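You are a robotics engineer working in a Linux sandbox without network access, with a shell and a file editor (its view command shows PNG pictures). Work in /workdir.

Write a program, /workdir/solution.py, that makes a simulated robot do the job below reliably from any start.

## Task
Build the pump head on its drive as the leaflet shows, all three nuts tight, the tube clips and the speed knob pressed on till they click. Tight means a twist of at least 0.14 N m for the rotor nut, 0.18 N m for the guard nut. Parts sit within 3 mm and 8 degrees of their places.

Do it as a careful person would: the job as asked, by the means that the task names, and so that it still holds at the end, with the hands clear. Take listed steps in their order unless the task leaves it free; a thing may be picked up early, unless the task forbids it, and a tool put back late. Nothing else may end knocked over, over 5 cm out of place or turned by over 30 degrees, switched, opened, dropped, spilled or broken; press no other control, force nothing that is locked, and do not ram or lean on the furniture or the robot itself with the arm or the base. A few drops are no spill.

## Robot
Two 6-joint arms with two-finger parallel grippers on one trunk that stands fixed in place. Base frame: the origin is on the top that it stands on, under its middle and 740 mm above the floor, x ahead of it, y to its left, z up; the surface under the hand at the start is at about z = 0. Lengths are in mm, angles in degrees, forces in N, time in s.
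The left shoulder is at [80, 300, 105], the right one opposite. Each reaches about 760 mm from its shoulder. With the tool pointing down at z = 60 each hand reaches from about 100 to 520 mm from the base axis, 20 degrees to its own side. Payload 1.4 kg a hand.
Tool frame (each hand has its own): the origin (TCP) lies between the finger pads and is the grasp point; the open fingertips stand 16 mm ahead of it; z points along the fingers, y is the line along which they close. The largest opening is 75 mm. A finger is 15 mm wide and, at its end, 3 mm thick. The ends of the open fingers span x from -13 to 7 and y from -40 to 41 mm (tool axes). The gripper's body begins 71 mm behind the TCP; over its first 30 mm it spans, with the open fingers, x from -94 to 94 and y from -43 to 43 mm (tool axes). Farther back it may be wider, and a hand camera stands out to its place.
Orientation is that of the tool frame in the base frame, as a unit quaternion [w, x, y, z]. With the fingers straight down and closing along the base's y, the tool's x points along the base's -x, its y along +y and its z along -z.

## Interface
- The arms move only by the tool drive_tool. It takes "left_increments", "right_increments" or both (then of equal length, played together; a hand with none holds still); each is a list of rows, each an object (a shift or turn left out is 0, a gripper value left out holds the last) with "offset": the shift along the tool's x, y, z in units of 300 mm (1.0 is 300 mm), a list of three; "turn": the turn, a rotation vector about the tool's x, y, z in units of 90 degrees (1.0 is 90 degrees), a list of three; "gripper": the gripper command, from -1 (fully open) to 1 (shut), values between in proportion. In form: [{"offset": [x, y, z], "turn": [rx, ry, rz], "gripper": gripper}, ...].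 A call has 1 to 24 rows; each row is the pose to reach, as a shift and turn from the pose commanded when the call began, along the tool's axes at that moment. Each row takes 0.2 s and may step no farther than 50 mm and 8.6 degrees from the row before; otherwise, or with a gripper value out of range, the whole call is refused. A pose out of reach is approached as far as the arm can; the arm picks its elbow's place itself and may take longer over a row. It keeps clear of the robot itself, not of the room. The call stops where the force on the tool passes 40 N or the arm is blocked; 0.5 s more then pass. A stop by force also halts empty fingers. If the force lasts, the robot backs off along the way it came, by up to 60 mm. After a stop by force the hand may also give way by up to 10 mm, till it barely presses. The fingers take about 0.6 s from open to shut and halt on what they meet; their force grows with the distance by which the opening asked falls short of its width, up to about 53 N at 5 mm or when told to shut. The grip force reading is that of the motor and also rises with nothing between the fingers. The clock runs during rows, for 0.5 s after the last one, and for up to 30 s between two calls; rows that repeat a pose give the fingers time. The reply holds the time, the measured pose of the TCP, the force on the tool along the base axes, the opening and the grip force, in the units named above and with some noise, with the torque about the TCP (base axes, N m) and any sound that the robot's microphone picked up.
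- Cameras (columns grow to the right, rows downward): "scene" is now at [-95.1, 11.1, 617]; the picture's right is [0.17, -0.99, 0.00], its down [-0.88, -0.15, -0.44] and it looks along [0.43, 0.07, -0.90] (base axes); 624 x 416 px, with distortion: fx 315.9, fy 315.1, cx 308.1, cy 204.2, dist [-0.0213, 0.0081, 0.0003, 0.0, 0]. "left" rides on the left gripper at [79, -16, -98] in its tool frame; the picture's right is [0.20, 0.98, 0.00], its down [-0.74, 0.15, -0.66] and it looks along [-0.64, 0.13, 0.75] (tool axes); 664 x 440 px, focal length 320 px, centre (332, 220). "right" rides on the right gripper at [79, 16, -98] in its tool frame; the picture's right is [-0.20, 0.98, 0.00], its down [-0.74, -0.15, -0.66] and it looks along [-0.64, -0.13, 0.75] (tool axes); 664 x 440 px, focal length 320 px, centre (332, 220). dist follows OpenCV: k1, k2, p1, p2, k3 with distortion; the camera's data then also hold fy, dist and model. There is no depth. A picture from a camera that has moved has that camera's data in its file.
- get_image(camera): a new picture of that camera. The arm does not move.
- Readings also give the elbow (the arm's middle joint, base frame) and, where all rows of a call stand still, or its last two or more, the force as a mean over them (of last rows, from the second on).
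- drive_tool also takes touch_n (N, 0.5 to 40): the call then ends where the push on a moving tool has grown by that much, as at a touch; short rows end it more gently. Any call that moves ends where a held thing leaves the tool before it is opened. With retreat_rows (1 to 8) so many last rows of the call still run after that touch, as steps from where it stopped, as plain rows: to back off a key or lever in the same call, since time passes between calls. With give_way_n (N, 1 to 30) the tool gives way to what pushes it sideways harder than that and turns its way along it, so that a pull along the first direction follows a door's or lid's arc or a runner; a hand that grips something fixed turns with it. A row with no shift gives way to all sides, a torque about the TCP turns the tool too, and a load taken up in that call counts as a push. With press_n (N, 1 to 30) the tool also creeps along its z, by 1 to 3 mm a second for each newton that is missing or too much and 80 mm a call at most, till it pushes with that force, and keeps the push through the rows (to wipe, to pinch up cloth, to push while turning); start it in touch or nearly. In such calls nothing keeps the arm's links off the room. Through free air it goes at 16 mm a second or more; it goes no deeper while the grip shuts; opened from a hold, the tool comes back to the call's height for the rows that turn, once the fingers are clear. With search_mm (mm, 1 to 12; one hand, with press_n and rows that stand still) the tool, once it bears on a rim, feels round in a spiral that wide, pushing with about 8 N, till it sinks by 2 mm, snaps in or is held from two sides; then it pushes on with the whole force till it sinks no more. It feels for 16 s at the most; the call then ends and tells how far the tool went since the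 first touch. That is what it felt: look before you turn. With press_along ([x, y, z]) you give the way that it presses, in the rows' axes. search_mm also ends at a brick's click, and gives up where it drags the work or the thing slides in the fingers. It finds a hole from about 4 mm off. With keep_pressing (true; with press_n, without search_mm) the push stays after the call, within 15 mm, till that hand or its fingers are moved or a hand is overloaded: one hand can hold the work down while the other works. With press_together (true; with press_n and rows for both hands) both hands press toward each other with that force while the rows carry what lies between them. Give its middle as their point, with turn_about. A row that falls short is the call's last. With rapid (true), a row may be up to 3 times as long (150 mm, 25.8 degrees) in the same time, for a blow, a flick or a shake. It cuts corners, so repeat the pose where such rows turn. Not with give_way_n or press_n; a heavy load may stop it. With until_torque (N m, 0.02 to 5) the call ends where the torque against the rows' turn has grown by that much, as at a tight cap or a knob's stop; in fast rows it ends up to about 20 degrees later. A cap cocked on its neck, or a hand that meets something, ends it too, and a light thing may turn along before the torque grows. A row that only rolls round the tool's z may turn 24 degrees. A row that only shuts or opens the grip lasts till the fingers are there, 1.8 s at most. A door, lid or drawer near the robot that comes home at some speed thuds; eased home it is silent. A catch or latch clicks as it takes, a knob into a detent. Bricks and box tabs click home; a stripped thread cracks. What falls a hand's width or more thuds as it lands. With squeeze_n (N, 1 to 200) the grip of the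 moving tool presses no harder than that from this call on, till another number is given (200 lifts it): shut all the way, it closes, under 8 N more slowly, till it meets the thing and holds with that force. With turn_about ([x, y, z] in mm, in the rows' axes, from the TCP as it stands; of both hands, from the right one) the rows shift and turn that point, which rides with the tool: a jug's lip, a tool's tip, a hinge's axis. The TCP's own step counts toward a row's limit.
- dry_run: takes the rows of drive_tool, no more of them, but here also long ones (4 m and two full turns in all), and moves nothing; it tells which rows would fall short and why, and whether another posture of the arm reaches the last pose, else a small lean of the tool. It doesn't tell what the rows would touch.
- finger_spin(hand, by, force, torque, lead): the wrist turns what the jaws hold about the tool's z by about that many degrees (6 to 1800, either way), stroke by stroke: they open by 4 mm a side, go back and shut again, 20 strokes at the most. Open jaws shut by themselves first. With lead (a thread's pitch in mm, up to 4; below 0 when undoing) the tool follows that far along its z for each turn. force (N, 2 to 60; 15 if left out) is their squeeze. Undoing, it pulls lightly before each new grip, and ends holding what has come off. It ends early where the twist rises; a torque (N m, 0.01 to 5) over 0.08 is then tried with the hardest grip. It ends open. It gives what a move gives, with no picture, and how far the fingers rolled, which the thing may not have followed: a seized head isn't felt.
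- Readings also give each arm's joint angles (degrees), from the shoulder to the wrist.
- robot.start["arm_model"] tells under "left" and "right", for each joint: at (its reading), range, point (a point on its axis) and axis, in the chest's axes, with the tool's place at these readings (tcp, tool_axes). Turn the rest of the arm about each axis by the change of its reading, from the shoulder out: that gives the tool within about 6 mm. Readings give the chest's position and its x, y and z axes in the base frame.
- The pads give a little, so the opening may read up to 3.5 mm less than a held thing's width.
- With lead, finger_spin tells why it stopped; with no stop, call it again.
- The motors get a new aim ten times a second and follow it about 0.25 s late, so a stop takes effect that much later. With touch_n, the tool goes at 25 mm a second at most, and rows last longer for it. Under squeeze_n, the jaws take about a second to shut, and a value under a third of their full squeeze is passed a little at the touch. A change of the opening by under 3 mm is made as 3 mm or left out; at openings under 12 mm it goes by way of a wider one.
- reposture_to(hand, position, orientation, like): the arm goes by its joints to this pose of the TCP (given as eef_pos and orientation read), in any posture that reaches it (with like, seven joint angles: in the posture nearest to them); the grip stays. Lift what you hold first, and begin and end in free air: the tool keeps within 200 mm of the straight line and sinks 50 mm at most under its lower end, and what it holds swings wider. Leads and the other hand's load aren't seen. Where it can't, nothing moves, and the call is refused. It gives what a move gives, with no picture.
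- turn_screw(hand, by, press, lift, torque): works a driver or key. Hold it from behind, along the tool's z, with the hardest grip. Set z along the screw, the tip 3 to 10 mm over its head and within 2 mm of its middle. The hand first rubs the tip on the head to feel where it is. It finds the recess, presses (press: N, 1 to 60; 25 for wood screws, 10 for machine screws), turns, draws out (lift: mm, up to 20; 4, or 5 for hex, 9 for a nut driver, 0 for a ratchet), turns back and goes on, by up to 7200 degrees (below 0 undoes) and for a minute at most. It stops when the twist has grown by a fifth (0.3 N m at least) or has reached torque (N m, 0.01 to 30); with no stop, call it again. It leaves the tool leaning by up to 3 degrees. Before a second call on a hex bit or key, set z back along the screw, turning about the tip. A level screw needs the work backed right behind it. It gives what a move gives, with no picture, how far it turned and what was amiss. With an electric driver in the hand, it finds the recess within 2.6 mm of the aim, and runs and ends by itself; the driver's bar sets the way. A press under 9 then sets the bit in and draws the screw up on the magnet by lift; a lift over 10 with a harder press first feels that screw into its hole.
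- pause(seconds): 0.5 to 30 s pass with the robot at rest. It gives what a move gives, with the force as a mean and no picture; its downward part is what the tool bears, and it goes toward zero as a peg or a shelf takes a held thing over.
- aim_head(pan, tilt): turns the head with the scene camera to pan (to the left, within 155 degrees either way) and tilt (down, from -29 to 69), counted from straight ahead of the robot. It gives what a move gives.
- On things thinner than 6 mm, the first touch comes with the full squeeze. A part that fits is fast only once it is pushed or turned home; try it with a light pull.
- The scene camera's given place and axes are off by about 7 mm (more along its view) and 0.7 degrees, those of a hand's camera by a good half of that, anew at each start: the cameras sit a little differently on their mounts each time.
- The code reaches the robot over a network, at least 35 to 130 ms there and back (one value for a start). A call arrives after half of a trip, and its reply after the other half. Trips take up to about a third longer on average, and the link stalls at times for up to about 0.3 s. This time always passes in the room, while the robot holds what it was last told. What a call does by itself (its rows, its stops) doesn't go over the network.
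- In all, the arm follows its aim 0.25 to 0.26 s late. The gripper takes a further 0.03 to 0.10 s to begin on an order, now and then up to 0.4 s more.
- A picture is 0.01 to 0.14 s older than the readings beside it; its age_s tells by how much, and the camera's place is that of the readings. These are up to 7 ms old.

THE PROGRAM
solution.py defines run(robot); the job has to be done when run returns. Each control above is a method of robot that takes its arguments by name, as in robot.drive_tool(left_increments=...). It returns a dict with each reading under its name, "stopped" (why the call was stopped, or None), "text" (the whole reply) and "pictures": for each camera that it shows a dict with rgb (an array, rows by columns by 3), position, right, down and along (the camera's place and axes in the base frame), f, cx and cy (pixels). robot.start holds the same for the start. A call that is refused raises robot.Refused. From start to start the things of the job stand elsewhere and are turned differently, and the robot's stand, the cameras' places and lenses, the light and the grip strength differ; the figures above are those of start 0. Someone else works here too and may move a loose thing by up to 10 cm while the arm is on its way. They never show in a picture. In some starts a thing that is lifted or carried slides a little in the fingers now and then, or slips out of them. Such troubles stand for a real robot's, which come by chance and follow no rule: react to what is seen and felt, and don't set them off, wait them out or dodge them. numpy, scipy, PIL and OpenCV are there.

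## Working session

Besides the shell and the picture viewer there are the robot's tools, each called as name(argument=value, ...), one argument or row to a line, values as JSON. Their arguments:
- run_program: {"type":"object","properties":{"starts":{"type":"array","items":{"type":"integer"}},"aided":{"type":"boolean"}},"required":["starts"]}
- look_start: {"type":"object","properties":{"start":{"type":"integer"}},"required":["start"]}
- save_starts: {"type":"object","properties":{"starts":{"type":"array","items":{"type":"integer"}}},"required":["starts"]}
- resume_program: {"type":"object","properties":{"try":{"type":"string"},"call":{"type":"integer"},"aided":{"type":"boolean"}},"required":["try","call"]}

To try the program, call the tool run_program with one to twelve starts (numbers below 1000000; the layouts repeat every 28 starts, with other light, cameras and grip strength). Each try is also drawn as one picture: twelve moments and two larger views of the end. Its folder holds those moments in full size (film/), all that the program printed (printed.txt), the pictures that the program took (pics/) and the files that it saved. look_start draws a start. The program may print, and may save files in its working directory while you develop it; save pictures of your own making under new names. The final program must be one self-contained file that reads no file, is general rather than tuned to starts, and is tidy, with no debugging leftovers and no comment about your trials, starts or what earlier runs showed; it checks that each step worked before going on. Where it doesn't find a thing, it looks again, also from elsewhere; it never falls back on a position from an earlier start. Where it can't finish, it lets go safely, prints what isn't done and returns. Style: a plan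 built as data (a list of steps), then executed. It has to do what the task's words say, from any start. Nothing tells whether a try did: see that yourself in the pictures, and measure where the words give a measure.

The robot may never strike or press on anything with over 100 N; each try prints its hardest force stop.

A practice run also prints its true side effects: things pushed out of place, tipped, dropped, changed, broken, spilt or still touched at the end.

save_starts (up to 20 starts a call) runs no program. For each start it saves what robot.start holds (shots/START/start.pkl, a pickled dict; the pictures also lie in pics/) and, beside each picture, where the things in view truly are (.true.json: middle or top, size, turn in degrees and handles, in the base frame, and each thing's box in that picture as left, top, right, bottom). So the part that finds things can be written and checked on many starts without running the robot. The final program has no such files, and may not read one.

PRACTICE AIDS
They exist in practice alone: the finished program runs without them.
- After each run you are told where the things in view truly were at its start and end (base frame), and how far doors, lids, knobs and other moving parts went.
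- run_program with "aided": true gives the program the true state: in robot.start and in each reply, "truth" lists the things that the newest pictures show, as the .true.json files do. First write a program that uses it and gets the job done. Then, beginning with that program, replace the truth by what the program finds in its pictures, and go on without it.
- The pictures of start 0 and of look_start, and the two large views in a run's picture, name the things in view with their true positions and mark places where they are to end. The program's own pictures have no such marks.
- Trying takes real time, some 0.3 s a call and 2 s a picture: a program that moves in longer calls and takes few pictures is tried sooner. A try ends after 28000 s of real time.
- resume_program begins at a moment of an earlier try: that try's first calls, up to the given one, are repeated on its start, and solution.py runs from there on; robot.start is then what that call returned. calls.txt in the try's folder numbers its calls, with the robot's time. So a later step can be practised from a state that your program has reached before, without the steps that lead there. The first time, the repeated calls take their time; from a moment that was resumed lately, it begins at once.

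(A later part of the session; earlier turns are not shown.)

```bash
cd /workdir && cat src/f_arm.py src/g_space.py src/j_carry.py
```

```text
# ---------------------------------------------------------------- the arms

class Setback(Exception):
    """An action has not worked out and is to be tried afresh."""


class DriveMoved(Setback):
    """The drive is not where it was."""


OPEN = 75.0
ROW_STEP, ROW_TURN, ROWS = 46.0, 8.0, 24
PLAY = np.array([0.09, 0.07, 0.09, 0.12, 0.12, 0.15])
COMPLIANCE = np.array([0.72, 0.72, 0.72, 5.2, 5.2, 5.2])
PRELOAD = np.array([0.7, 1.0, 1.3, 1.2, 1.0, 1.0])


class Link:
    """The calls to the robot, and its newest readings."""

    def __init__(self, robot):
        self.robot, self.readings, self.sounds = robot, robot.start, []

    def call(self, name, **arguments):
        try:
            reply = getattr(self.robot, name)(**arguments)
        except self.robot.Refused as refusal:
            raise Setback(f"{name} was refused: {refusal}") from refusal
        if "left_eef_pos" in reply:
            self.readings = reply
        if reply.get("heard"):
            self.sounds.append(str(reply["heard"]))
        return reply

    def picture(self, camera):
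        return Picture(self.call("get_image", camera=camera)["pictures"][camera])


def paced(poses, speed):
    """Shares of a path for rows that start and end gently."""
    distances, angles = gap(poses[:-1], poses[1:])
    effort = np.r_[0, np.cumsum(np.maximum(distances / ROW_STEP, angles / ROW_TURN) + 1e-6)]
    steps = np.r_[0.5, np.ones(max(int(np.ceil(effort[-1] / speed - 0.9)), 0)), 0.4]
    return np.interp(np.cumsum(steps) / steps.sum() * effort[-1], effort, np.arange(len(poses)))


def along(path, places):
    return np.stack([np.interp(places, np.arange(len(path)), column) for column in np.transpose(path)], axis=-1)


class Arm:
    """One arm. Joint angles are those that it reads; poses are true ones, as far as the filter knows them."""

    def __init__(self, link, filter_, hand):
        self.link, self.filter, self.hand = link, filter_, hand
        self.offset = filter_.add([1.0, 1.0, 1.0, 2.5, 2.5, 2.5])
        self.flex = filter_.add([0, 0.03, 0.06, 0.1, 0.35, 0], [0, 0.04, 0.1, 0.17, 0.6, 0])
        self.base = filter_.add([7, 5, 4, 0.5, 0.5, 0.1])
        self.play = filter_.add(PLAY)
        self.mount = filter_.add([3, 3, 3, 0.4, 0.4, 0.4])
        self.given_mount = inv(self.read_pose()) @ Picture(link.readings["pictures"][hand]).given_pose
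        self.command, self.lag = self.read_pose(), np.zeros(6)
        self.joints = joint_angles(hand, self.command)
        self.held = self.grasp = self.taken_at = None
        self.barred = []

    def reading(self, name):
        return self.link.readings[f"{self.hand}_{name}"]

    def read_pose(self):
        w, x, y, z = self.reading("orientation")
        return frame(Rotation.from_quat([x, y, z, w]).as_matrix(), self.reading("eef_pos"))

    @property
    def opening(self):
        return float(self.reading("opening"))

    @property
    def aim(self):
        """The joint angles at which the present command would come to rest in free air."""
        return joint_angles(self.hand, self.command) + self.lag

    def _error(self, joints):
        mean = self.filter.mean
        return mean[self.offset] + mean[self.play] + mean[self.flex] * gravity_torques(joints)

    def _footing(self):
        base = shift(*arm_base(self.hand))
        return Estimate.exact(base) @ self.filter.twist(self.base) @ Estimate.exact(inv(base))

    def frames(self, joints):
        return self._footing().pose @ np.array(link_frames(self.hand, joints + self._error(joints)))

    def solve(self, poses):
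        true = joint_angles(self.hand, inv(self._footing().pose) @ poses)
        return true - self._error(true - self._error(true))

    def locate(self):
        frames = link_frames(self.hand, self.joints + self._error(self.joints))
        turns = np.array([adjoint(inv(frames[6]) @ frames[i])[:, 3 + JOINT_AXES[i]] for i in range(6)]).T
        slope = np.zeros((6, STATES))
        slope[:, self.offset] = slope[:, self.play] = turns
        slope[:, self.flex] = turns * gravity_torques(self.joints)
        return self._footing() @ Estimate(frames[6], slope)

    @property
    def pose(self):
        return self.frames(self.joints)[6]

    def lens(self):
        """The camera in the tool's frame."""
        return Estimate.exact(self.given_mount) @ self.filter.twist(self.mount)

    def camera(self):
        return self.locate() @ self.lens()

    def picture(self):
        picture = self.link.picture(self.hand)
        self.joints = joint_angles(self.hand, picture.given_pose @ inv(self.given_mount))
        return picture

    def balls(self, joints, opening, load=None):
        """Balls that fill the hand with its load, the wrist, and the forearm with the upper arm."""
        frames = self.frames(joints)
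        hand = hand_balls(self.hand, opening)
        groups = [(6, hand if load is None else np.concatenate([hand, load]))] + list(LINK_BALLS.items())
        return [np.concatenate([apply(frames[link], balls[:, :3]),
                                np.broadcast_to(balls[:, 3:], frames.shape[1:-2] + (len(balls), 1))], axis=-1)
                for link, balls in groups]

    def _increments(self, poses):
        return [{"offset": (twist[:3] / 300).tolist(), "turn": (twist[3:] / 90).tolist()}
                for twist in to_twist(inv(self.command) @ poses)]

    def admits(self, rows):
        """Asks the robot whether it would let the arm through these rows, and bars the first that it wouldn't."""
        rows = np.asarray(rows)[np.unique(np.linspace(0, len(rows) - 1, ROWS).round().astype(int))]
        increments = self._increments(tool_pose(self.hand, rows - self.lag))
        objection = re.search(r"\(row (\d+): the arm would meet", self.link.call("dry_run", **{f"{self.hand}_increments": increments})["text"])
        if objection:
            self.barred.append(rows[int(objection.group(1)) - 1])
        return not objection

    def play_rows(self, rows, opening=None, **options):
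        """Runs rows of joint angles; tells whether all of them ran. A row that falls short is a setback."""
        poses = tool_pose(self.hand, np.asarray(rows) - self.lag)
        for first in range(0, len(poses), ROWS):
            some = poses[first:first + ROWS]
            increments = self._increments(some)
            if opening is not None:
                increments[0]["gripper"] = float(np.clip(1 - 2 * opening / OPEN, -1, 1))
            reply = self.link.call("drive_tool", **{f"{self.hand}_increments": increments}, **options)
            before, self.command = self.joints, some[-1]
            self.joints = joint_angles(self.hand, self.read_pose())
            self.filter.fade(self.play, 0.95 * np.exp(-np.abs(self.joints - before).max() / 15), PLAY)
            short = any("out of reach" in key for key in reply)
            if short or reply["stopped"]:
                self.command, self.lag = self.read_pose(), np.zeros(6)
            if short:
                self.barred.append(self.joints)
                raise Setback("the arm fell short of a pose")
            if reply["stopped"]:
                return False
        return True

    def rows_through(self, waypoints, speed=1.0):
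        """Rows from the present aim through joint angles, slowing down at each of them."""
        rows, start = [], self.aim
        for end in waypoints:
            path = np.linspace(start, end, 40)
            rows.extend(along(path, paced(tool_pose(self.hand, path), speed)))
            start = end
        return rows

    def move(self, waypoints, opening=None, speed=1.0):
        if not self.play_rows(self.rows_through(waypoints, speed), opening):
            raise Setback("the arm met something on its way")

    def line_rows(self, goal, step):
        """Rows on the straight way from the present aim to a pose."""
        start = self.frames(self.aim)[6]
        distance, angle = gap(start, goal)
        count = int(max(distance / step, angle / (ROW_TURN * min(step / 15, 1)))) + 1
        rows = self.solve(np.array([blend(start, goal, (i + 1) / count) for i in range(count)]))
        if joint_room(rows).min() < 0:
            raise Setback("a straight move is out of the arm's reach")
        return rows

    def slide(self, goal, step=12.0, opening=None):
        if not self.play_rows(self.line_rows(goal, step), opening):
            raise Setback("the hand met something")

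    def rise(self, height):
        """Goes straight up by a height, or by as much of it as is in reach."""
        poses = raised(self.pose, np.arange(3, height + 1, 3))
        in_reach = np.cumprod(joint_room(self.solve(poses)) > 1.5).sum()
        if in_reach:
            self.slide(poses[in_reach - 1], 12)

    def pushing(self, poses, force):
        """The joint angles to aim at for the soft arm to stay at poses while it pushes down with a force."""
        joints = self.solve(poses)
        frames = link_frames(self.hand, joints)
        torques = [np.sum(np.cross(frames[6][..., :3, 3] - link[..., :3, 3], -1e-3 * force * UP) * link[..., :3, axis], axis=-1)
                   for link, axis in zip(frames, JOINT_AXES)]
        return joints + COMPLIANCE * np.stack(torques, axis=-1)

    def grip(self, opening, squeeze=200):
        self.play_rows([self.aim], opening, squeeze_n=squeeze)

    def settle(self, goal, point=(0, 0, 8), tolerance=0.5, tries=4):
        """Comes down onto a pose with the friction of every joint taken up the same way, and learns what is left."""
        joints, above = self.solve(np.array([goal, raised(goal, 7)]))
        rise = above - joints
        preload = np.where(rise < -0.15, -1, 1) * np.maximum(np.abs(rise), PRELOAD)
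        if joint_room(joints) < 0:
            raise Setback("a pose is out of the arm's reach")
        for _ in range(tries):
            rows = self.rows_through([joints + preload], 0.5) + [joints + preload * share for share in (0.7, 0.45, 0.2, 0)]
            if not self.play_rows(rows):
                raise Setback("the hand met something")
            miss = apply(self.pose, point) - apply(goal, point)
            good = norm(miss * (1, 1, 0.4)) < tolerance and gap(self.pose, goal)[1] < 1.5 * tolerance
            self.lag = self.lag + (self.joints - joints) * (1.0 if good else 0.85)
            if good:
                break
        return miss


# ---------------------------------------------------------------- keeping clear

FAR = 40.0
TRAVEL_MARGIN = 12.0


def robot_shape():
    shape = Shape().column(0, 0, 57, 0, 14).column(0, 0, 48, 0, 35).column(0, 0, 36, 0, 150)
    for hand in SIDE:
        shape.column(*arm_base(hand)[:2], 58, 0, 140).block(*arm_base(hand)[:2], 76, 204, 0, 3)
    return shape


ROBOT = robot_shape()
HEAD = Shape().column(0, 0, 50, 150, 560).block(-50, 0, 170, 170, 530, 700)


def ball_gaps(first, second):
    """The least gap between two sets of balls, for each of the first's leading indices."""
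    distances = norm(first[..., :, None, :3] - second[..., None, :, :3], axis=-1)
    return (distances - first[..., :, None, 3] - second[..., None, :, 3]).min(axis=(-1, -2))


def body_balls(thing):
    """Small balls on a held thing's corners, in the tool's frame."""
    corners = thing.shape.corners
    corners = corners[np.unique((corners / 5).round(), axis=0, return_index=True)[1]]
    return np.c_[apply(thing.within_parent().pose, corners), np.full(len(corners), 1.5)]


class Space:
    """The bench with the solids on it and the other arm, as one arm has to keep clear of them."""

    def __init__(self, arm, bodies, other_balls):
        self.arm, self.other_balls = arm, other_balls
        self.bodies = []
        for shape, pose in bodies + [(ROBOT, np.eye(4)), (HEAD, np.eye(4))]:
            hulls = [apply(pose, hull) for hull in shape.hulls]
            low, high = np.array([hull.min(axis=0) for hull in hulls]), np.array([hull.max(axis=0) for hull in hulls])
            self.bodies.append((moved_solids(shape.solids, pose).astype(np.float32), low, high))

    def clearance(self, balls, far=FAR):
        """The least gap between any of the balls and the bench or a solid, for each leading index."""
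        flat = balls.reshape(-1, 4).astype(np.float32)
        gaps = np.minimum(flat[:, 2] - flat[:, 3], far)
        tops, bottoms = (flat[:, :3] + flat[:, 3:] + far).T.copy(), (flat[:, :3] - flat[:, 3:] - far).T.copy()
        for solids, low, high in self.bodies:
            near = np.flatnonzero(np.all((tops > low.min(axis=0)[:, None]) & (bottoms < high.max(axis=0)[:, None]), axis=0))
            for planes, solid_low, solid_high in zip(solids, low, high) if len(near) else ():
                some = near[np.all((tops[:, near] > solid_low[:, None]) & (bottoms[:, near] < solid_high[:, None]), axis=0)]
                beyond = np.maximum(flat[some, :3] @ planes[:, :3].T + planes[:, 3], -5).max(axis=1, initial=-5)
                boxed = norm(np.maximum(np.maximum(solid_low - flat[some, :3], flat[some, :3] - solid_high), 0), axis=1)
                gaps[some] = np.minimum(gaps[some], np.where(beyond > 0, np.maximum(beyond, boxed), beyond) - flat[some, 3])
        return gaps.reshape(balls.shape[:-1]).min(axis=-1)

    def room(self, joints, opening, load=None, far=FAR):
        """The clearance of the arm at each set of joint angles; below zero where it can't be."""
        room = np.full(joints.shape[:-1], -50.0)
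        fit = joint_room(joints) > 1.5
        for barred in self.arm.barred:
            fit &= np.abs(joints - barred).max(axis=-1) > 6
        if fit.any():
            hand, upper, forearm, wrist = self.arm.balls(joints[fit], opening, load)
            coarse = np.concatenate([hand[:, :2 * len(FINGER_BALLS):3], hand[:, hand[0, :, 3] > 12], wrist], axis=1)
            limits = [self.clearance(np.concatenate([hand, wrist, forearm, upper[:, 3:]], axis=1), far),
                      ball_gaps(coarse, upper) - 18, ball_gaps(np.concatenate([coarse, forearm], axis=1), self.other_balls) - 25]
            room[fit] = np.min(limits, axis=0)
        return room

    def route(self, goal, opening, load=None):
        """Joint angles to pass through from the present aim to the goal."""
        start, rng = self.arm.aim, np.random.default_rng(1)
        ends = np.array([start, goal])
        end_poses = self.arm.frames(ends)[6]
        end_room = self.room(ends, opening, load)
        if end_room[1] < -3:
            raise Setback("there is no room for the arm where it is to go")

        def free(path):
            away = norm(self.arm.frames(path)[6][:, None, :3, 3] - end_poses[:, :3, 3], axis=-1)
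            wanted = np.minimum((end_room - 1.5 + 0.25 * away).min(axis=1), TRAVEL_MARGIN)
            return self.room(path, opening, load, TRAVEL_MARGIN + 1) >= wanted

        lifted = [self.arm.solve(raised(end_poses, height)) for height in (30, 70, 120)]
        drawn_in = [ends + (0, -back, bend, -10, 0, 0) for back, bend in ((12, 0), (25, 10), (40, 25), (25, -15))]
        nodes = np.concatenate(lifted + drawn_in)
        for count in (0, 40, 200):
            middles = start + (goal - start) * rng.random((count, 1)) + (0, -15, 0, -15, 0, 0)
            nodes = np.concatenate([nodes, middles + rng.normal(size=(count, 6)) * (20, 15, 20, 20, 15, 30)])
            nodes = nodes[joint_room(nodes) > 2]
            nodes = nodes[free(nodes)] if len(nodes) else nodes
            way = self._shortest(np.concatenate([ends, nodes]), free)
            if way is not None:
                return way
        raise Setback("no free way was found for the arm")

    @staticmethod
    def _shortest(nodes, free):
        """The shortest free way from the first node to the second, checking only the edges that it would use."""
        sweeps = norm((nodes[:, None] - nodes) * (7, 7, 6, 4, 3, 2.5), axis=-1)
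        costs, checked = sweeps + 60, set()
        while len(checked) < 120:
            lengths, before = dijkstra(costs, indices=0, return_predecessors=True)
            if not np.isfinite(lengths[1]):
                return None
            way = [1]
            while way[0]:
                way.insert(0, before[way[0]])
            for edge in zip(way, way[1:]):
                if edge not in checked:
                    checked.add(edge)
                    if not free(np.linspace(*nodes[list(edge)], int(sweeps[edge] / 12) + 2)).all():
                        costs[edge] = np.inf
                        break
            else:
                return nodes[way[1:]]
        return None


# ---------------------------------------------------------------- choosing grasps

Site = namedtuple("Site", "pose heights tipping cost")
Hold = namedtuple("Hold", "cost turn gap lean")
Leg = namedtuple("Leg", "arm grasp take put site")
LIFT = (0, 5, 20, 45)
LEG_COST = 25.0
LOWEST = np.array([(87, 0, -108, 19), (-84, 0, -46, 11), (4, 0, 12, 1.5), (-4, 0, 12, 1.5)])


def posture_costs(arm, poses, heights):
    """Costs of tool poses that are left straight upward, from the joints' room and the bench top alone."""
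    room = joint_room(arm.solve(raised(poses[None], np.array([0, heights[-1]]).reshape((2,) + (1,) * (poses.ndim - 2))))).min(axis=0)
    above = (apply(poses, LOWEST[:, :3])[..., 2] - LOWEST[:, 3]).min(axis=-1)
    tilt = np.degrees(np.arctan2(-poses[..., 2, 0], -poses[..., 2, 2]))
    costs = np.maximum(16 - room, 0) ** 2 / 25 + ((tilt - 10) / 22) ** 2 + (np.degrees(poses[..., 2, 1]) / 8) ** 2
    return np.where((room > 4) & (above > 0.8) & (poses[..., 2, 2] < -0.3), costs, np.inf)


def crowding_costs(space, poses, heights, opening):
    room = space.room(space.arm.solve(raised(poses[None], np.array(heights, float)[:, None])), opening, far=10)
    costs = 12 * np.exp((0.8 - room[1:].min(axis=0)) / 2) + 3 * np.exp((0.8 - room[0]) / 1.5)
    return np.where(room.min(axis=0) > 0.6, costs, np.inf)


def best_hold(space, site, turns, grasp_pose, width, gaps=(7, 3)):
    """The best of a thing's like turns for a grasp at a site, and how far the fingers can open there."""
    poses = site.pose @ turns @ grasp_pose
    costs = posture_costs(space.arm, poses, site.heights)
    some = np.argsort(costs)[:np.isfinite(costs).sum()]
    best = Hold(np.inf, None, 0, 0)
    for extra, gap_ in enumerate(gaps):
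        some = some[costs[some] + 4 * extra < best.cost]
        if len(some):
            total = costs[some] + 4 * extra + crowding_costs(space, poses[some], site.heights, min(width + 2 * gap_, OPEN))
            if total.min() < best.cost:
                best = Hold(total.min(), turns[some[total.argmin()]], gap_, 0)
    return best


class CarryPlanner:
    """Finds the grasps that bring a thing from one site to another, by way of resting sites if need be."""

    def __init__(self, bench, thing, sites):
        self.kind, self.sites = thing.kind, sites
        self.spaces = [bench.space(arm, [thing], alone=True) for arm in bench.arms]
        grasps_ = self.kind.grasps
        self.own_costs = np.array([grasp.cost for grasp in grasps_], float)
        poses = np.array([grasp.pose for grasp in grasps_])
        self.costs = np.array([[posture_costs(arm, site.pose @ self.kind.turns[:, None] @ poses, site.heights).min(axis=0)
                                for arm in bench.arms] for site in sites])
        self.extra = np.zeros(self.costs.shape)
        for arm, shunned in thing.shunned:
            distances, angles = gap(shunned, sites[0].pose @ self.kind.turns[:, None] @ poses)
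            self.extra[0, bench.arms.index(arm)] += 12 * np.exp(-(distances / 6 + angles / 15).min(axis=0))
        self.costs += self.extra
        self.holds = {}
        index = {(tuple(apply(grasp.pose, (0, 10, 0)).round(2) - grasp.pose[:3, 3].round(2)), tuple(grasp.point),
                  round(norm(grasp.pose[:3, 3] - grasp.point)), grasp.tilt): i for i, grasp in enumerate(grasps_)}
        self.leaned = {lean: np.array([index.get(key[:3] + (wrap(key[3] + lean),), i) for key, i in index.items()])
                       for lean in (0, -10, 10, -20, 20, -30, 30)}

    def _put_costs(self):
        """For each site, arm and grasp the cost of letting go there, and the lean with which the thing is let go."""
        leans = np.array(list(self.leaned))
        tipping = np.array([site.tipping for site in self.sites])[:, None, None]
        costs = np.array([np.where(abs(lean) <= tipping, self.costs[:, :, others] + abs(lean) / 5, np.inf)
                          for lean, others in self.leaned.items()])
        return costs.min(axis=0) + self.own_costs, leans[costs.argmin(axis=0)]

    def _check(self, key):
        site, arm, index = key
        grasp = self.kind.grasps[index]
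        gaps = (3,) if site == len(self.sites) - 1 else (7, 3)
        self.holds[key] = best_hold(self.spaces[arm], self.sites[site], self.kind.turns, grasp.pose, grasp.width, gaps)
        self.costs[key] = self.holds[key].cost + self.extra[key]

    def first_leg(self):
        """The first leg of the cheapest way and that way's cost; clearances are checked only where it leads."""
        while True:
            put, leans = self._put_costs()
            count = len(self.sites)
            legs = (self.costs.reshape(count, 1, -1) + put.reshape(1, count, -1))
            weights = legs.min(axis=2) + LEG_COST + np.array([site.cost for site in self.sites])
            lengths, before = dijkstra(weights, indices=0, return_predecessors=True)
            if not np.isfinite(lengths[-1]):
                return None, np.inf
            way = [count - 1]
            while way[0]:
                way.insert(0, before[way[0]])
            keys = []
            for source, target in zip(way, way[1:]):
                arm, index = np.unravel_index(legs[source, target].argmin(), put.shape[1:])
                lean = leans[target, arm, index]
                keys.append(((source, arm, index), (target, arm, self.leaned[lean][index]), lean))
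            unchecked = [key for take, put_, _ in keys for key in (take, put_) if key not in self.holds]
            if not unchecked:
                take, put_, lean = keys[0]
                return Leg(self.spaces[take[1]].arm, take[2], self.holds[take], self.holds[put_]._replace(lean=lean),
                           self.sites[put_[0]]), lengths[-1]
            for key in unchecked:
                self._check(key)


def resting_sites(bench, thing):
    """Free places on the bench where a thing may be put down to be grasped afresh, in each way that it can rest."""
    floor = np.ones(GRID.shape[:2], np.uint8)
    for hull in hulls_of(bench.bodies([thing]) + [(ROBOT, np.eye(4))]):
        if hull[:, 2].min() < 100:
            cv2.fillConvexPoly(floor, cv2.convexHull(np.int32((hull - GRID[0, 0])[:, 1::-1] / CELL)), 0)
    room = np.where(GRID[..., 0] > 110, CELL * cv2.distanceTransform(floor, cv2.DIST_L2, 5) - thing.shape.radius, 0)
    left, right = (norm(GRID - arm_base(hand) * (1, 1, 0), axis=-1) for hand in SIDE)
    sites = []
    for reaches in (left, right, np.maximum(left, right) - 90, np.maximum(left, right) - 90):
        costs = np.where(room > 12, np.abs(reaches - 270) / 15 + np.maximum(70 - room, 0) / 6, np.inf)
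        if np.isfinite(costs.min()):
            spot = GRID[np.unravel_index(costs.argmin(), costs.shape)]
            room = np.where(norm(GRID - spot, axis=-1) < 60, 0, room)
            sites += [Site(shift(*spot) @ rot_z(yaw) @ resting(thing.shape, rest.turn), LIFT, rest.tipping, rest.cost)
                      for rest in thing.kind.rests if rest.cost is not None for yaw in np.arange(0, max(rest.period, 1), 30)]
    return sites
```

```bash
cd /workdir && cat src/h_bench.py
```

```text
# ---------------------------------------------------------------- the bench as the program knows it

Shot = namedtuple("Shot", "picture camera arm")
GOOD_MATCH, LEAD_SCORE = 0.42, 0.2
SLACK_LOOSE, SLACK_HELD = (3, 3, 0.5, 1, 1, 5), (3, 0.3, 3, 1, 8, 1)
SLACK_FIXTURE = (2, 2, 0.1, 0.05, 0.05, 0.8)
VIEW_RAY = unit(np.array([0.0, -0.2, 1.0]))
FIXTURES = ("drive", "leaflet", "board", "rack")
TOPS = {"drive": (112, 70, DECK), "board": (68, 92, BOARD_TOP), "guard": (78, 28, GUARD_HEIGHT)}
BEHIND_LEAFLET = Shape().block(290, 0, 200, 2400, 0, 900).block(0, 780, 1400, 400, 0, 90)
BEYOND_RACK = Shape().block(270, 0, 420, 400, 0, 100).block(280, -260, 420, 200, 0, 30)


def parked(arm):
    return np.array([50.0 * SIDE[arm.hand], -45, 32, -27, 0, 0])


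class Bench:
    """The arms and the things, and the looks that keep their estimates true."""

    def __init__(self, robot, parts):
        self.link, self.filter = Link(robot), Filter()
        self.arms = [Arm(self.link, self.filter, hand) for hand in SIDE]
        self.head_mount = self.filter.add([6, 6, 10, 0.6, 0.6, 0.6])
        self.things = [Thing(self.filter, name, KINDS[kind]) for name, kind in [*zip(FIXTURES, FIXTURES), *parts]]
        self.drive, self.leaflet, self.board, self.rack = self.things[:4]
        self.refuted, self.unseen, self.stand = [], None, None

    def named(self, name):
        return next(thing for thing in self.things if thing.name == name)

    def placed(self, but=()):
        return [thing for thing in self.things if thing.known and thing not in but]

    def other(self, arm):
        return self.arms[1 - self.arms.index(arm)]

    def bodies(self, but=()):
        """Shapes and poses of all that stands on the bench, with the wall and the neighbours' apparatus."""
        bodies = [(thing.shape, thing.pose) for thing in self.placed(but)]
        if self.leaflet.known:
            bodies.append((BEHIND_LEAFLET, self.leaflet.pose))
            if self.rack.known:
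                bodies.append((BEYOND_RACK, frame(self.leaflet.pose[:3, :3], self.rack.pose[:3, 3]) @ rot_z(-90)))
        return bodies + ([(GUARD_STAND, self.stand)] if self.stand is not None else [])

    def space(self, arm, but=(), alone=False):
        """What an arm has to keep clear of; alone, the other arm counts as parked."""
        other = self.other(arm)
        balls = np.concatenate(other.balls(parked(other) if alone else other.joints, OPEN))
        return Space(arm, self.bodies([arm.held, *but]), balls[balls[:, 3] > 7])

    # ---- pictures

    def shoot(self, arm=None):
        """A picture of an arm's camera or of the head's."""
        if arm:
            return Shot(arm.picture(), arm.camera, arm)
        picture = self.link.picture("scene")
        return Shot(picture, lambda: Estimate.exact(picture.given_pose) @ self.filter.twist(self.head_mount), None)

    def blockers(self, shot, shape, pose, but=()):
        """The solids that may hide a shape from a camera, in the camera's frame."""
        eye, solids = shot.camera().pose, [np.zeros((0, FACES, 4))]
        target = apply(inv(eye) @ pose, shape.centre)
        if shot.arm:
            solids.append(moved_solids(gripper_shape(round(shot.arm.opening, 1)).solids, inv(shot.arm.lens().pose)))
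        for thing in [thing for thing in self.placed(but) if thing.seen_close or not thing.small]:
            place = inv(eye) @ thing.pose
            centre = apply(place, thing.shape.centre)
            nearest = unit(target) * np.clip(centre @ unit(target), 0, norm(target))
            if norm(centre - nearest) < thing.shape.radius + shape.radius:
                solids.append(moved_solids(thing.shape.solids, place))
        return np.concatenate(solids)

    def top_view(self, shot):
        bodies = [(ROBOT, np.eye(4))] + ([(gripper_shape(round(shot.arm.opening, 1)), shot.arm.pose)] if shot.arm else [])
        balls = [group for arm in self.arms for group in arm.balls(arm.joints, arm.opening)[arm is shot.arm:]]
        return TopView(shot.picture, shot.camera().pose, hulls_of(bodies), np.concatenate(balls))

    def see_fingers(self, shot):
        arm = shot.arm
        shape, expected = gripper_shape(round(arm.opening, 1)), arm.lens().inverse()
        found = shot.picture.match(shape, [(expected.pose, self.filter.spread(expected) + MATCH_FLOOR)], [])
        if found and found[0][0].quality > 0.6:
            self.filter.take_match(lambda: arm.lens().inverse(), found[0][0], (0, 0, 0), 2.5)

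    def take_match(self, shot, thing, match):
        doubt = 1.0 if shot.arm and thing not in self.things[1:4] else 4.0
        self.filter.take_match(lambda: shot.camera().inverse() @ thing.locate(), match, thing.shape.centre, doubt)

    def see(self, shot, thing, slack=None):
        """Matches a thing near where it is expected. True if it is there, False if not, None if out of sight."""
        if slack is None:
            slack = SLACK_HELD if thing.parent in self.arms else SLACK_FIXTURE if thing.name in FIXTURES else SLACK_LOOSE
        expected = shot.camera().inverse() @ thing.locate()
        tight = self.filter.spread(expected) + MATCH_FLOOR
        loose = tight + spread_in(thing.within_parent().pose, thing.shape.centre, slack)
        blockers = self.blockers(shot, thing.shape, thing.pose, [thing])
        outline = shot.picture.outline(thing.shape, expected.pose, blockers)
        if outline.weights.sum() < 22 or outline.share < 0.15:
            return None
        stayed, moved = (shot.picture.match(thing.shape, [(expected.pose, cov)], blockers, 2) for cov in (tight, loose))
        if not stayed or not moved:
            return None
        has_moved = moved[0][0].quality > stayed[0][0].quality + 0.06
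        match = (moved if has_moved else stayed)[0][0]
        if match.quality < GOOD_MATCH + 0.05 * has_moved:
            return False
        if has_moved:
            thing.loosen(slack)
        self.take_match(shot, thing, match)
        return True

    def see_fixtures(self, shot, but=()):
        for thing in self.placed([*but, *self.things[len(FIXTURES):]]):
            self.see(shot, thing)

    def look(self, arm, things):
        """Takes a picture and matches the things in it, in this order."""
        shot = self.shoot(arm)
        seen = {thing: self.see(shot, thing) for thing in things if thing.known}
        if seen.get(self.drive) is False:
            raise DriveMoved("the drive has moved")
        return seen

    def best_guess(self, shot, thing, guesses, keep, but=()):
        """The best match out of guessed poses with their sigmas, and the guess that led to it."""
        camera, leads = shot.camera(), {}
        for pose, sigmas in guesses:
            expected = camera.inverse() @ Estimate.exact(pose)
            leads[id(expected.pose)] = (expected.pose, self.filter.spread(expected) + spread_in(pose, thing.shape.centre, sigmas),
                                        pose, sigmas)
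        blockers = self.blockers(shot, thing.shape, guesses[0][0], [thing, *self.riders(thing), *but])
        found = shot.picture.match(thing.shape, [lead[:2] for lead in leads.values()], blockers, keep)
        return (found[0][0], leads[id(found[0][1])][2:]) if found else (None, None)

    def adopt(self, shot, thing, match, guess):
        thing.put(*guess)
        self.take_match(shot, thing, match)
        thing.hand_to(None)
        if thing.name == "guard" and thing.pose[2, 3] > GUARD_REST / 2:
            self.stand = thing.pose

    def riders(self, thing):
        return [other for other in self.things if thing in (other.parent, getattr(other.parent, "parent", None))]

    def supports(self, point):
        """The heights at which something might stand near a point."""
        heights = {0.0}
        for thing in self.placed():
            local = apply(inv(thing.pose), point)
            if thing.name in TOPS and np.all(np.abs(local[:2]) < np.array(TOPS[thing.name][:2]) + 12):
                heights.add(round(thing.pose[2, 3] + TOPS[thing.name][2], 1))
        return sorted(heights)

    def guesses(self, thing, point, eye, reach):
        """Poses with sigmas in which a thing might rest on the line of sight from an eye to a point."""
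        step, guesses = float(np.clip(900 / thing.shape.radius, 10, 30)), []
        for rest in thing.kind.rests:
            stand = resting(thing.shape, rest.turn)
            tilting = 8 if rest.cost is None and rest.period == 360 else 1.5
            for height in [GUARD_REST, 0.0] if thing.name == "guard" else self.supports(point):
                place = eye + (point - eye) * (height + apply(stand, thing.shape.centre)[2] - eye[2]) / (point - eye)[2]
                guesses += [(shift(place[0], place[1], height) @ rot_z(yaw) @ stand,
                             (reach, reach, 0.3 * tilting, tilting, tilting, 0.4 * step if rest.period else 0.01))
                            for yaw in np.arange(0, max(rest.period, 1), step)]
        return guesses

    def identify(self, shot, thing, reach):
        """Finds from close by how a thing rests near where it is thought to be. None if that is still unclear."""
        alike = [other for other in self.things if other is thing or other.small and thing.small and other.kind.colour == thing.kind.colour]
        options = []
        for other in {id(other.kind): other for other in sorted(alike, key=lambda other: (other is thing, not other.seen_close))}.values():
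            guesses = self.guesses(other, thing.centre, thing.seen_from, reach)
            guesses += [(thing.pose, (reach / 2, reach / 2, 2, 3, 3, 5))] * (other is thing and thing.seen_close)
            match, guess = self.best_guess(shot, other, guesses, 10, [thing])
            options += [(shot.picture.merit(other.shape, match), other, match, guess)] if match else []
        if not options:
            return None
        _, found, match, guess = max(options, key=lambda option: option[0])
        if match.quality < GOOD_MATCH + 0.05 or found is not thing and found.seen_close:
            return False
        if thing.small and self.top_view(shot).likeliest_colour(found.shape, match.pose) != thing.kind.colour:
            return False
        if match.share < 0.5 or shot.picture.hole_agreement(found.shape, match.pose) < (found.name == "knob"):
            return None
        if found is not thing:
            thing.forget()
            if found.known:
                self.suspect(thing, found.centre, found.seen_from)
        self.adopt(shot, found, match, guess)
        found.seen_close, found.seen_from = True, shot.camera().pose[:3, 3]
        return found is thing or None

    # ---- searching

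    @staticmethod
    def suspect(thing, point, eye):
        thing.put(shift(*(point - thing.shape.centre)), (6, 6, 5, 1, 1, 1))
        thing.seen_from = eye

    def refute(self, thing):
        if not thing.seen_close:
            self.refuted.append((thing.kind.colour, thing.small, thing.centre))
        thing.forget()

    def is_refuted(self, thing, point):
        return any((thing.kind.colour, thing.small) == (colour, small) and norm((point - spot)[:2]) < 25
                   for colour, small, spot in self.refuted)

    def leads(self, view, thing):
        """Groups of guesses, each for one place where a large thing might stand."""
        kind, flat = thing.kind, (0.02, 0.02, 0.02) if thing.name in FIXTURES else (0.5, 1, 1)
        if thing.name == "rotor":
            return [[(shift(*point) @ rot_z(yaw), (7, 7, *flat, 6)) for yaw in np.arange(0, 90, 15)] for point in view.blots(kind, 6)]
        turns = rot_z([0, 180] if thing is self.drive else [0])
        return [[(pose @ turn, (6, 6, *flat, 250 / kind.shape.radius)) for turn in turns]
                for pose in view.sweep(kind, GUARD_REST if thing.name == "guard" else 0, 10 if thing is self.rack else 5)]

    def find_large(self, shot, view, thing):
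        kind, options = thing.kind, []
        for guesses in self.leads(view, thing):
            match, guess = self.best_guess(shot, thing, guesses, 3)
            if match and match.share > 0.4 and not self.is_refuted(thing, apply(guess[0], kind.shape.centre)):
                colour = view.colour_share(kind, view.eye @ match.pose)
                options.append((match.quality * min(0.3 + 2 * colour, 1), match, guess))
        if options and max(option[0] for option in options) > (0.52 if thing is self.rack else 0.36):
            self.adopt(shot, thing, *max(options, key=lambda option: option[0])[1:])
            thing.seen_from = view.eye[:3, 3]

    def find_small(self, shot, view, things, level, ground, region):
        """Places things of one colour at the likeliest spots on a level."""
        eye, leads = view.eye[:3, 3], []
        for score, point in view.spots(things[0].kind.colour, len(things) + 5, level + 15, ground, region):
            if score > LEAD_SCORE and not self.is_refuted(things[0], point):
                match = self.best_guess(shot, things[0], self.guesses(things[0], point, eye, 4), 3)[0]
                if match:
                    leads.append((score * min(match.quality / 0.5, 1) ** 2, apply(view.eye @ match.pose, things[0].shape.centre)))
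        for score, point in sorted(leads, key=lambda lead: -lead[0]):
            taken = any(norm(other.centre - point) < 17 for other in self.placed() if other.small)
            thing = next((thing for thing in things if not thing.known), None)
            if thing and score > LEAD_SCORE and not taken and not self.is_refuted(thing, point):
                self.suspect(thing, point, eye)

    def search(self, shot):
        """Places the things whose places aren't known, as far as a picture shows them."""
        view = self.top_view(shot)
        for name in (*FIXTURES, "guard", "track", "plate", "rotor"):
            if self.named(name).anchor is None:
                view.cover(hulls_of(self.bodies()))
                self.find_large(shot, view, self.named(name))
        guard, levels = self.named("guard"), [(0, "bench", True)]
        if self.drive.known:
            levels.append((DECK, "cream", np.all(np.abs(apply(inv(self.drive.pose), GRID)[..., :2]) < TOPS["drive"][:2], axis=-1)))
        for level, ground, region in levels:
            for colour in SMALL_COLOURS:
                missing = [thing for thing in self.things if thing.small and thing.anchor is None and thing.kind.colour == colour]
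                if missing:
                    bodies = self.bodies([self.board] + [guard] * (colour != "brass" and not guard.parent))
                    view.cover([hull for hull in hulls_of(bodies) if hull[:, 2].max() > level + 2], level + 15)
                    self.find_small(shot, view, missing, level, ground, region)
        view.cover(hulls_of(self.bodies([self.board])))
        self.unseen &= ~cv2.erode(np.uint8(view.in_sight(12)), np.ones((5, 5))).astype(bool)

    def survey(self):
        """Searches the bench with the head's camera, afresh for all that no hand's camera has seen or that has gone."""
        for arm in self.arms:
            self.travel(arm, parked(arm))
        shot = self.shoot()
        for thing in self.placed():
            if not thing.parent and (self.see(shot, thing) is False if thing.name in FIXTURES else not thing.seen_close):
                thing.forget()
        self.unseen = np.ones(GRID.shape[:2], bool)
        self.search(shot)

    def hunt(self, thing):
        """Finds a thing, if need be by looking with the hands' cameras at what the head's doesn't see."""
        self.survey()
        for _ in range(7):
            if thing.known:
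                return
            cells = GRID[::3, ::3] + 12 * UP
            room = self.space(self.arms[0], [self.board]).clearance(np.concatenate([cells, 0 * cells[..., :1]], axis=-1)[:, :, None])
            reach = np.min([norm(cells - arm_base(hand), axis=-1) for hand in SIDE], axis=0)
            wanted = self.unseen & ((room > 8) & (reach < 520) & (cells[..., 0] > 80)).repeat(3, 0).repeat(3, 1)[:len(GRID), :GRID.shape[1]]
            if wanted.sum() < 10:
                self.unseen[:] = True
                continue
            from_drive = norm(GRID - self.drive.centre, axis=-1) if self.drive.known else norm(GRID - (300, 0, 0), axis=-1)
            target = GRID[peaks(disc_mean(wanted, 45) * wanted * np.exp(-from_drive / 120), 0, 1)[0]]
            near = norm(GRID - target, axis=-1)
            points = GRID[wanted & (near < 90)]
            self.unseen &= near > 25
            try:
                self.search(self.shoot(self.go_to_view(points[::len(points) // 30 + 1] + 12 * UP, 240, [])))
            except Setback:
                self.unseen &= near > 70
        if not thing.known:
            self.refuted.clear()
            raise Setback(f"the {thing.name} is nowhere to be seen")

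    # ---- going places

    def travel(self, arm, joints, opening=None):
        """Brings an arm to joint angles on a free way, after parking the other one."""
        other = self.other(arm)
        if np.abs(other.joints - parked(other)).max() > 10 and np.abs(joints - parked(arm)).max() > 10:
            self.travel(other, parked(other))
        if opening is not None and opening < arm.opening - 5:
            arm.grip(opening)
        if np.abs(joints - arm.aim).max() < 0.5 and opening is None:
            return
        load = body_balls(arm.held) if arm.held else None
        for _ in range(4):
            way = self.space(arm).route(joints, max(arm.opening, opening or 0), load)
            if arm.admits(arm.rows_through(way)):
                return arm.move(way, opening)
        raise Setback("the robot's own body is in the arm's way")

    def viewpoints(self, arm, points, distance, earlier, but):
        """Joint angles from which an arm's camera sees points well and not as before, with their costs."""
        middle = points.mean(axis=0)
        bearings, tilts = np.meshgrid(np.arange(0, 360, 15), (-15, 0, 15, 30, 45, 60))
        poses, lens = pointing(bearings.ravel(), tilts.ravel()), arm.lens().pose
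        sights = (poses @ lens)[:, :3, :3] @ VIEW_RAY
        poses[:, :3, 3] = middle - sights * distance - (poses @ lens)[:, :3, 3]
        joints = arm.solve(poses)
        room = self.space(arm, alone=True).room(joints, OPEN, body_balls(arm.held) if arm.held else None)
        costs = (np.abs(angle_between(sights, -UP) - 35) / 12 + np.abs(joints - arm.joints).max(axis=1) / 60
                 + np.maximum(20 - joint_room(joints), 0) / 8 + np.maximum(25 - room, 0) / 6)
        for sight in earlier:
            costs += 8 * np.exp(-angle_between(sights, sight) / 20)
        solids = np.concatenate([moved_solids(other.shape.solids, other.pose) for other in self.placed(but)] + [ROBOT.solids])
        return [(costs[i] + 12 * hidden(middle - sights[i] * distance, points, solids).mean(), arm, joints[i], sights[i])
                for i in np.flatnonzero((room > 10) & (joint_room(joints) > 4))]

    def go_to_view(self, points, distance, earlier, arms=None, but=()):
        """Brings a camera to a new view of points, and notes its line of sight among the earlier ones."""
        for farther in (1, 1.4, 1.9):
            views = [view for arm in arms or self.arms for view in self.viewpoints(arm, points, distance * farther, earlier, but)]
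            for _, arm, joints, sight in sorted(views, key=lambda view: view[0])[:3]:
                try:
                    self.travel(arm, joints, None if arm.held else OPEN)
                except Setback:
                    continue
                earlier.append(sight)
                return arm
        raise Setback("no good view is in reach")

    def view(self, thing, distance, earlier, arms=None):
        """A picture of a thing from a new side."""
        corners = thing.shape.corners
        points = apply(thing.pose, corners[np.linspace(0, len(corners) - 1, min(len(corners), 32)).astype(int)]) + UP
        return self.shoot(self.go_to_view(points, distance, earlier, arms, [thing]))
```

```bash
cd /workdir && sed -n 1,260p src/k_skills.py
```

```text
# ---------------------------------------------------------------- taking and putting

Seat = namedtuple("Seat", "parent pose entry")


def seat_pose(seat, height=0.0):
    return raised(seat.parent.pose @ seat.pose, height)


def seat_site(seat):
    return Site(seat_pose(seat), (3, 8, seat.entry / 2 + 8, seat.entry + 14), 0, 0)


def height_over(thing, seat):
    return thing.pose[2, 3] - seat_pose(seat)[2, 3]


def get_bearings(bench):
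    """Finds what stands on the bench, and learns each arm's errors by looking at the drive from several sides."""
    for arm in bench.arms:
        if not bench.drive.known and not np.allclose(arm.joints, parked(arm), atol=10):
            bench.see_fingers(bench.shoot(arm))
            arm.move([np.r_[arm.aim[0], parked(arm)[1:]], parked(arm)], OPEN)
    bench.link.call("aim_head", pan=0, tilt=55)
    bench.link.call("pause", seconds=1)
    bench.hunt(bench.drive)
    for arm in bench.arms:
        earlier, middle = [], apply(bench.drive.pose, [(-10, 0, DECK + 5)])
        for distance in (280, 240, 200, 220):
            shot = bench.shoot(bench.go_to_view(middle, distance, earlier, [arm], [bench.drive]))
            if not bench.see(shot, bench.drive):
                raise DriveMoved("the drive is not where it was seen")
            bench.see_fingers(shot)
            bench.see_fixtures(shot, [bench.drive])
    bench.survey()


def inspect(bench, thing):
    """Looks at a loose thing from close by until it is clear how it lies, and at what lies around it."""
    earlier, doubts = [], 0
    for _ in range(14):
        if not thing.known:
            bench.hunt(thing)
            earlier, doubts = [], 0
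        try:
            shot = bench.view(thing, 150 + 1.2 * thing.shape.radius, earlier)
        except Setback:
            bench.refute(thing)
            continue
        bench.see_fixtures(shot)
        verdict = bench.identify(shot, thing, 6 + 3 * doubts)
        if verdict:
            for other in bench.things[len(FIXTURES):]:
                if other.known and not other.seen_close and norm(other.centre - thing.centre) < 130:
                    bench.identify(shot, other, 6)
            return
        doubts += 1 if verdict is None else 2
        if doubts >= 4 and thing.known:
            bench.refute(thing)
    raise Setback(f"the {thing.name} was not found")


def close_in(bench, arm, aim, things, over, tolerance):
    """Brings a hand down on the pose that aim() gives, after looks at the things from just over it."""
    if not arm.admits(arm.line_rows(aim(), 10)):
        raise Setback("the robot's own body is in the arm's way")
    for attempt in range(3):
        arm.settle(raised(aim(), over), tolerance=tolerance if attempt else 2.5, tries=3)
        for thing, seen in bench.look(arm, things).items():
            if seen is False:
                raise Setback(f"the {thing.name} has moved")
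        if norm((arm.pose - aim())[:2, 3]) < 2.5 * tolerance:
            break
    goal = aim()
    if norm((arm.pose - goal)[:2, 3]) > tolerance:
        arm.settle(raised(goal, over), tolerance=0.7 * tolerance, tries=3)
    arm.slide(goal, 6)
    short = arm.pose[2, 3] - goal[2, 3]
    if short > 0.8:
        arm.slide(raised(goal, -min(short, 3)), 3)
    note("closed in", to_twist(inv(goal) @ arm.pose), arm.reading("force"))
    if arm.pose[2, 3] - goal[2, 3] > 3:
        raise Setback(f"the fingers came down on something near the {things[-1].name}")
    return goal


def take(bench, thing, leg):
    """Grasps a thing, lifts it and makes sure how it sits in the fingers."""
    arm, grasp = leg.arm, thing.kind.grasps[leg.grasp]
    thing.relabel(leg.take.turn)
    goal, opening = thing.pose @ grasp.pose, min(grasp.width + 2 * leg.take.gap, OPEN)
    thing.shunned.append((arm, goal))
    over = np.clip(apply(thing.pose, thing.shape.corners)[:, 2].max() + 5 - apply(goal, (0, 0, 14))[2], 12, 30)
    bench.travel(arm, arm.solve(raised(goal, LIFT[-1])), opening)
    goal = close_in(bench, arm, lambda: thing.pose @ grasp.pose, [thing], over, 0.6 + leg.take.gap / 7)
    thing.hand_to(arm)
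    arm.held, arm.grasp, arm.taken_at = thing, grasp, goal
    arm.grip(0, thing.kind.squeeze)
    if not holds(arm):
        let_go(arm, None, leg.take.gap)
        raise Setback(f"the fingers have not closed on the {thing.name}")
    thing.loosen((0.6, 4, 0.6, 3, 1, 3), grasp.point)
    thing.pin(inv(grasp.pose), (50, 0.3, 50, 0.7, 50, 0.7), grasp.point)
    arm.rise(LIFT[-1])
    check_hold(bench, arm)
    thing.shunned.clear()


def holds(arm):
    return -4.5 < arm.opening - arm.grasp.width < 2.5


def check_hold(bench, arm, things=()):
    seen = bench.look(arm, [arm.held, *things])
    if not holds(arm) or seen[arm.held] is False:
        raise Setback(f"the {arm.held.name} has slipped")


def let_go(arm, parent, gap_=3):
    arm.held.hand_to(parent)
    arm.held = None
    arm.grip(min(max(arm.grasp.width, arm.opening) + 2 * gap_, OPEN))
    arm.rise(LIFT[-1])


def carrying(arm, pose):
    """The tool's pose that puts the held thing at a pose."""
    return pose @ inv(arm.held.within_parent().pose)


def set_down(bench, arm, goal, floor, gap_):
    """Puts the held thing on a surface with the hand over a pose, and lets it find its rest."""
    thing = arm.held
    lowest = apply(goal @ thing.within_parent().pose, thing.shape.corners)[:, 2].min()
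    goal = raised(goal, max(floor - lowest, floor + 1 - apply(goal, LOWEST[2:, :3])[:, 2].min()))
    bench.travel(arm, arm.solve(raised(goal, LIFT[-1])))
    arm.settle(raised(goal, 12), tolerance=1.5, tries=2)
    arm.slide(raised(goal, -1), 4)
    note("set down", to_twist(inv(goal) @ arm.pose), arm.reading("force"))
    let_go(arm, None, gap_)
    thing.loosen((4, 4, 1, 3, 3, 5))
    thing.seen_from = thing.centre + 500 * UP


def rest_goal(leg):
    """The tool's pose that puts the held thing on a resting site, leaning if the hand can't tilt far enough."""
    rest = leg.site.pose @ leg.put.turn
    goal = carrying(leg.arm, rest)
    pivot = apply(inv(goal) @ rest, leg.arm.grasp.point)
    return goal @ shift(*pivot) @ rot_y(-leg.put.lean) @ shift(*-pivot)


def fetch(bench, thing, seat):
    """Gets a thing into a hand with a grasp that reaches its seat."""
    for _ in range(6):
        inspect(bench, thing)
        start, end = Site(thing.pose, LIFT, 0, 0), seat_site(seat)
        leg, cost = CarryPlanner(bench, thing, [start, end]).first_leg()
        if cost > 2 * LEG_COST + 8:
            leg, cost = CarryPlanner(bench, thing, [start, *resting_sites(bench, thing), end]).first_leg()
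        if leg is None:
            break
        note("leg", leg.arm.hand, thing.kind.grasps[leg.grasp][1:], round(cost, 1), leg.take.gap, leg.put.lean, leg.site.pose[:3, 3])
        take(bench, thing, leg)
        if leg.site is end:
            return leg.arm
        set_down(bench, leg.arm, rest_goal(leg), 0, leg.put.gap)
    raise Setback(f"no grasp brings the {thing.name} to its seat")


def free_hands(bench):
    """Gets the hands empty and clear after a setback; what is still held goes back where it was taken."""
    for arm in bench.arms:
        thing = arm.held
        if thing:
            arm.grip(0, thing.kind.squeeze)
        if thing and arm.opening > 3:
            arm.rise(70)
            set_down(bench, arm, arm.taken_at, apply(arm.taken_at @ inv(arm.grasp.pose), thing.shape.corners)[:, 2].min(), 5)
        elif not np.allclose(arm.joints, parked(arm), atol=10):
            if thing:
                thing.forget()
                arm.held = None
            if arm.reading("finger_force") > 3 and arm.opening > 3:
                arm.grip(min(arm.opening + 8, OPEN))
            arm.rise(30)


# ---------------------------------------------------------------- laying on

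SEARCH = [(0, 0), (0, 0), (-1.2, 0), (1.2, 0), (0, 1.0), (0, -1.0), (-2.4, 0), (2.4, 0)]
SLACK_SEATED = (2, 2, 5, 4, 4, 5)


def engage(bench, arm, seat):
    """Brings the held thing over its seat and a little way on. Gives the seat in the like turn that it has chosen."""
    thing = arm.held
    hold = best_hold(bench.space(arm, alone=True), seat_site(seat), thing.kind.turns,
                     inv(thing.within_parent().pose), arm.grasp.width, (3, 1))
    if not np.isfinite(hold.cost):
        raise Setback(f"the {thing.name} can't reach its seat with this grasp")
    seat = seat._replace(pose=seat.pose @ hold.turn)

    def hover(pose, tolerance):
        arm.settle(carrying(arm, pose), thing.within_parent().pose[:3, 3], tolerance)
        check_hold(bench, arm, dict.fromkeys([bench.drive, seat.parent]))

    bench.travel(arm, arm.solve(carrying(arm, seat_pose(seat, seat.entry + 16))))
    hover(seat_pose(seat, seat.entry + 10), 1.5)
    for ahead, aside in SEARCH:
        offset = shift(*(-unit(arm.pose[:3, 0] * (1, 1, 0)) * ahead + unit(arm.pose[:3, 1] * (1, 1, 0)) * aside))
        for _ in range(4):
            hover(offset @ seat_pose(seat, seat.entry + 4), 0.45)
            miss = to_twist(inv(offset @ seat_pose(seat, seat.entry + 4)) @ thing.pose)
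            note("miss", miss)
            if norm(miss[:2]) < 0.6 and norm(miss[3:]) < 1.2:
                break
        arm.slide(carrying(arm, offset @ seat_pose(seat, seat.entry - 8)), 3)
        for radius in (0, 2, 4):
            wiggle(arm, radius, 0)
            note("down", radius, to_twist(inv(seat_pose(seat, seat.entry)) @ thing.pose), arm.reading("force"))
            if height_over(thing, seat) < seat.entry - 4:
                return seat
        arm.slide(carrying(arm, seat_pose(seat, seat.entry + 10)), 8)
    raise Setback(f"the {thing.name} did not go onto its seat")


def wiggle(arm, radius, twist):
    """Circles the command and twists it to and fro about the held thing's axis, keeping the push."""
    if radius:
        pivot, aim = shift(*arm.held.pose[:3, 3]), arm.frames(arm.aim)[6]
        turns = np.radians(np.arange(1, 13) * 60)
        swell = np.minimum(np.arange(1, 13) / 2, 1) * np.minimum(np.arange(11, -1, -1) / 4, 1)
        circling = shift(radius * swell * np.cos(turns), radius * swell * np.sin(turns), 0)
        arm.play_rows(arm.solve(circling @ pivot @ rot_z(twist * swell * np.sin(turns * 0.75)) @ inv(pivot) @ aim))


def sink(arm, seat, rest):
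    """Lowers a thing that has gone onto its seat, down to the height at which it comes to rest."""
    thing, stuck = arm.held, 0
    while stuck < 4:
        goal = max(height_over(thing, seat) - 15, rest - 3 - 2 * stuck)
        arm.slide(carrying(arm, seat_pose(seat, goal)), 5)
        note("sink", round(goal, 1), to_twist(inv(seat_pose(seat)) @ thing.pose), arm.reading("force"))
        if height_over(thing, seat) < rest + 2.2:
            return
        if height_over(thing, seat) > goal + 5:
            stuck += 1
            wiggle(arm, 1.5, 2.5 * stuck)
    raise Setback(f"the {thing.name} is stuck on the way to its seat")


def misfit(thing, seat):
    """How far a thing lies beside its seat and over it, and by how much it is turned from the nearest like turn."""
    pose = inv(seat_pose(seat)) @ thing.pose
    turned = angle_between(pose[:3, 2] * np.sign(pose[2, 2]), UP) if len(thing.kind.turns) > 4 else gap(thing.kind.turns, pose)[1].min()
    centre = apply(pose, thing.shape.centre) - thing.shape.centre
    return norm(centre[:2]), centre[2], turned
```

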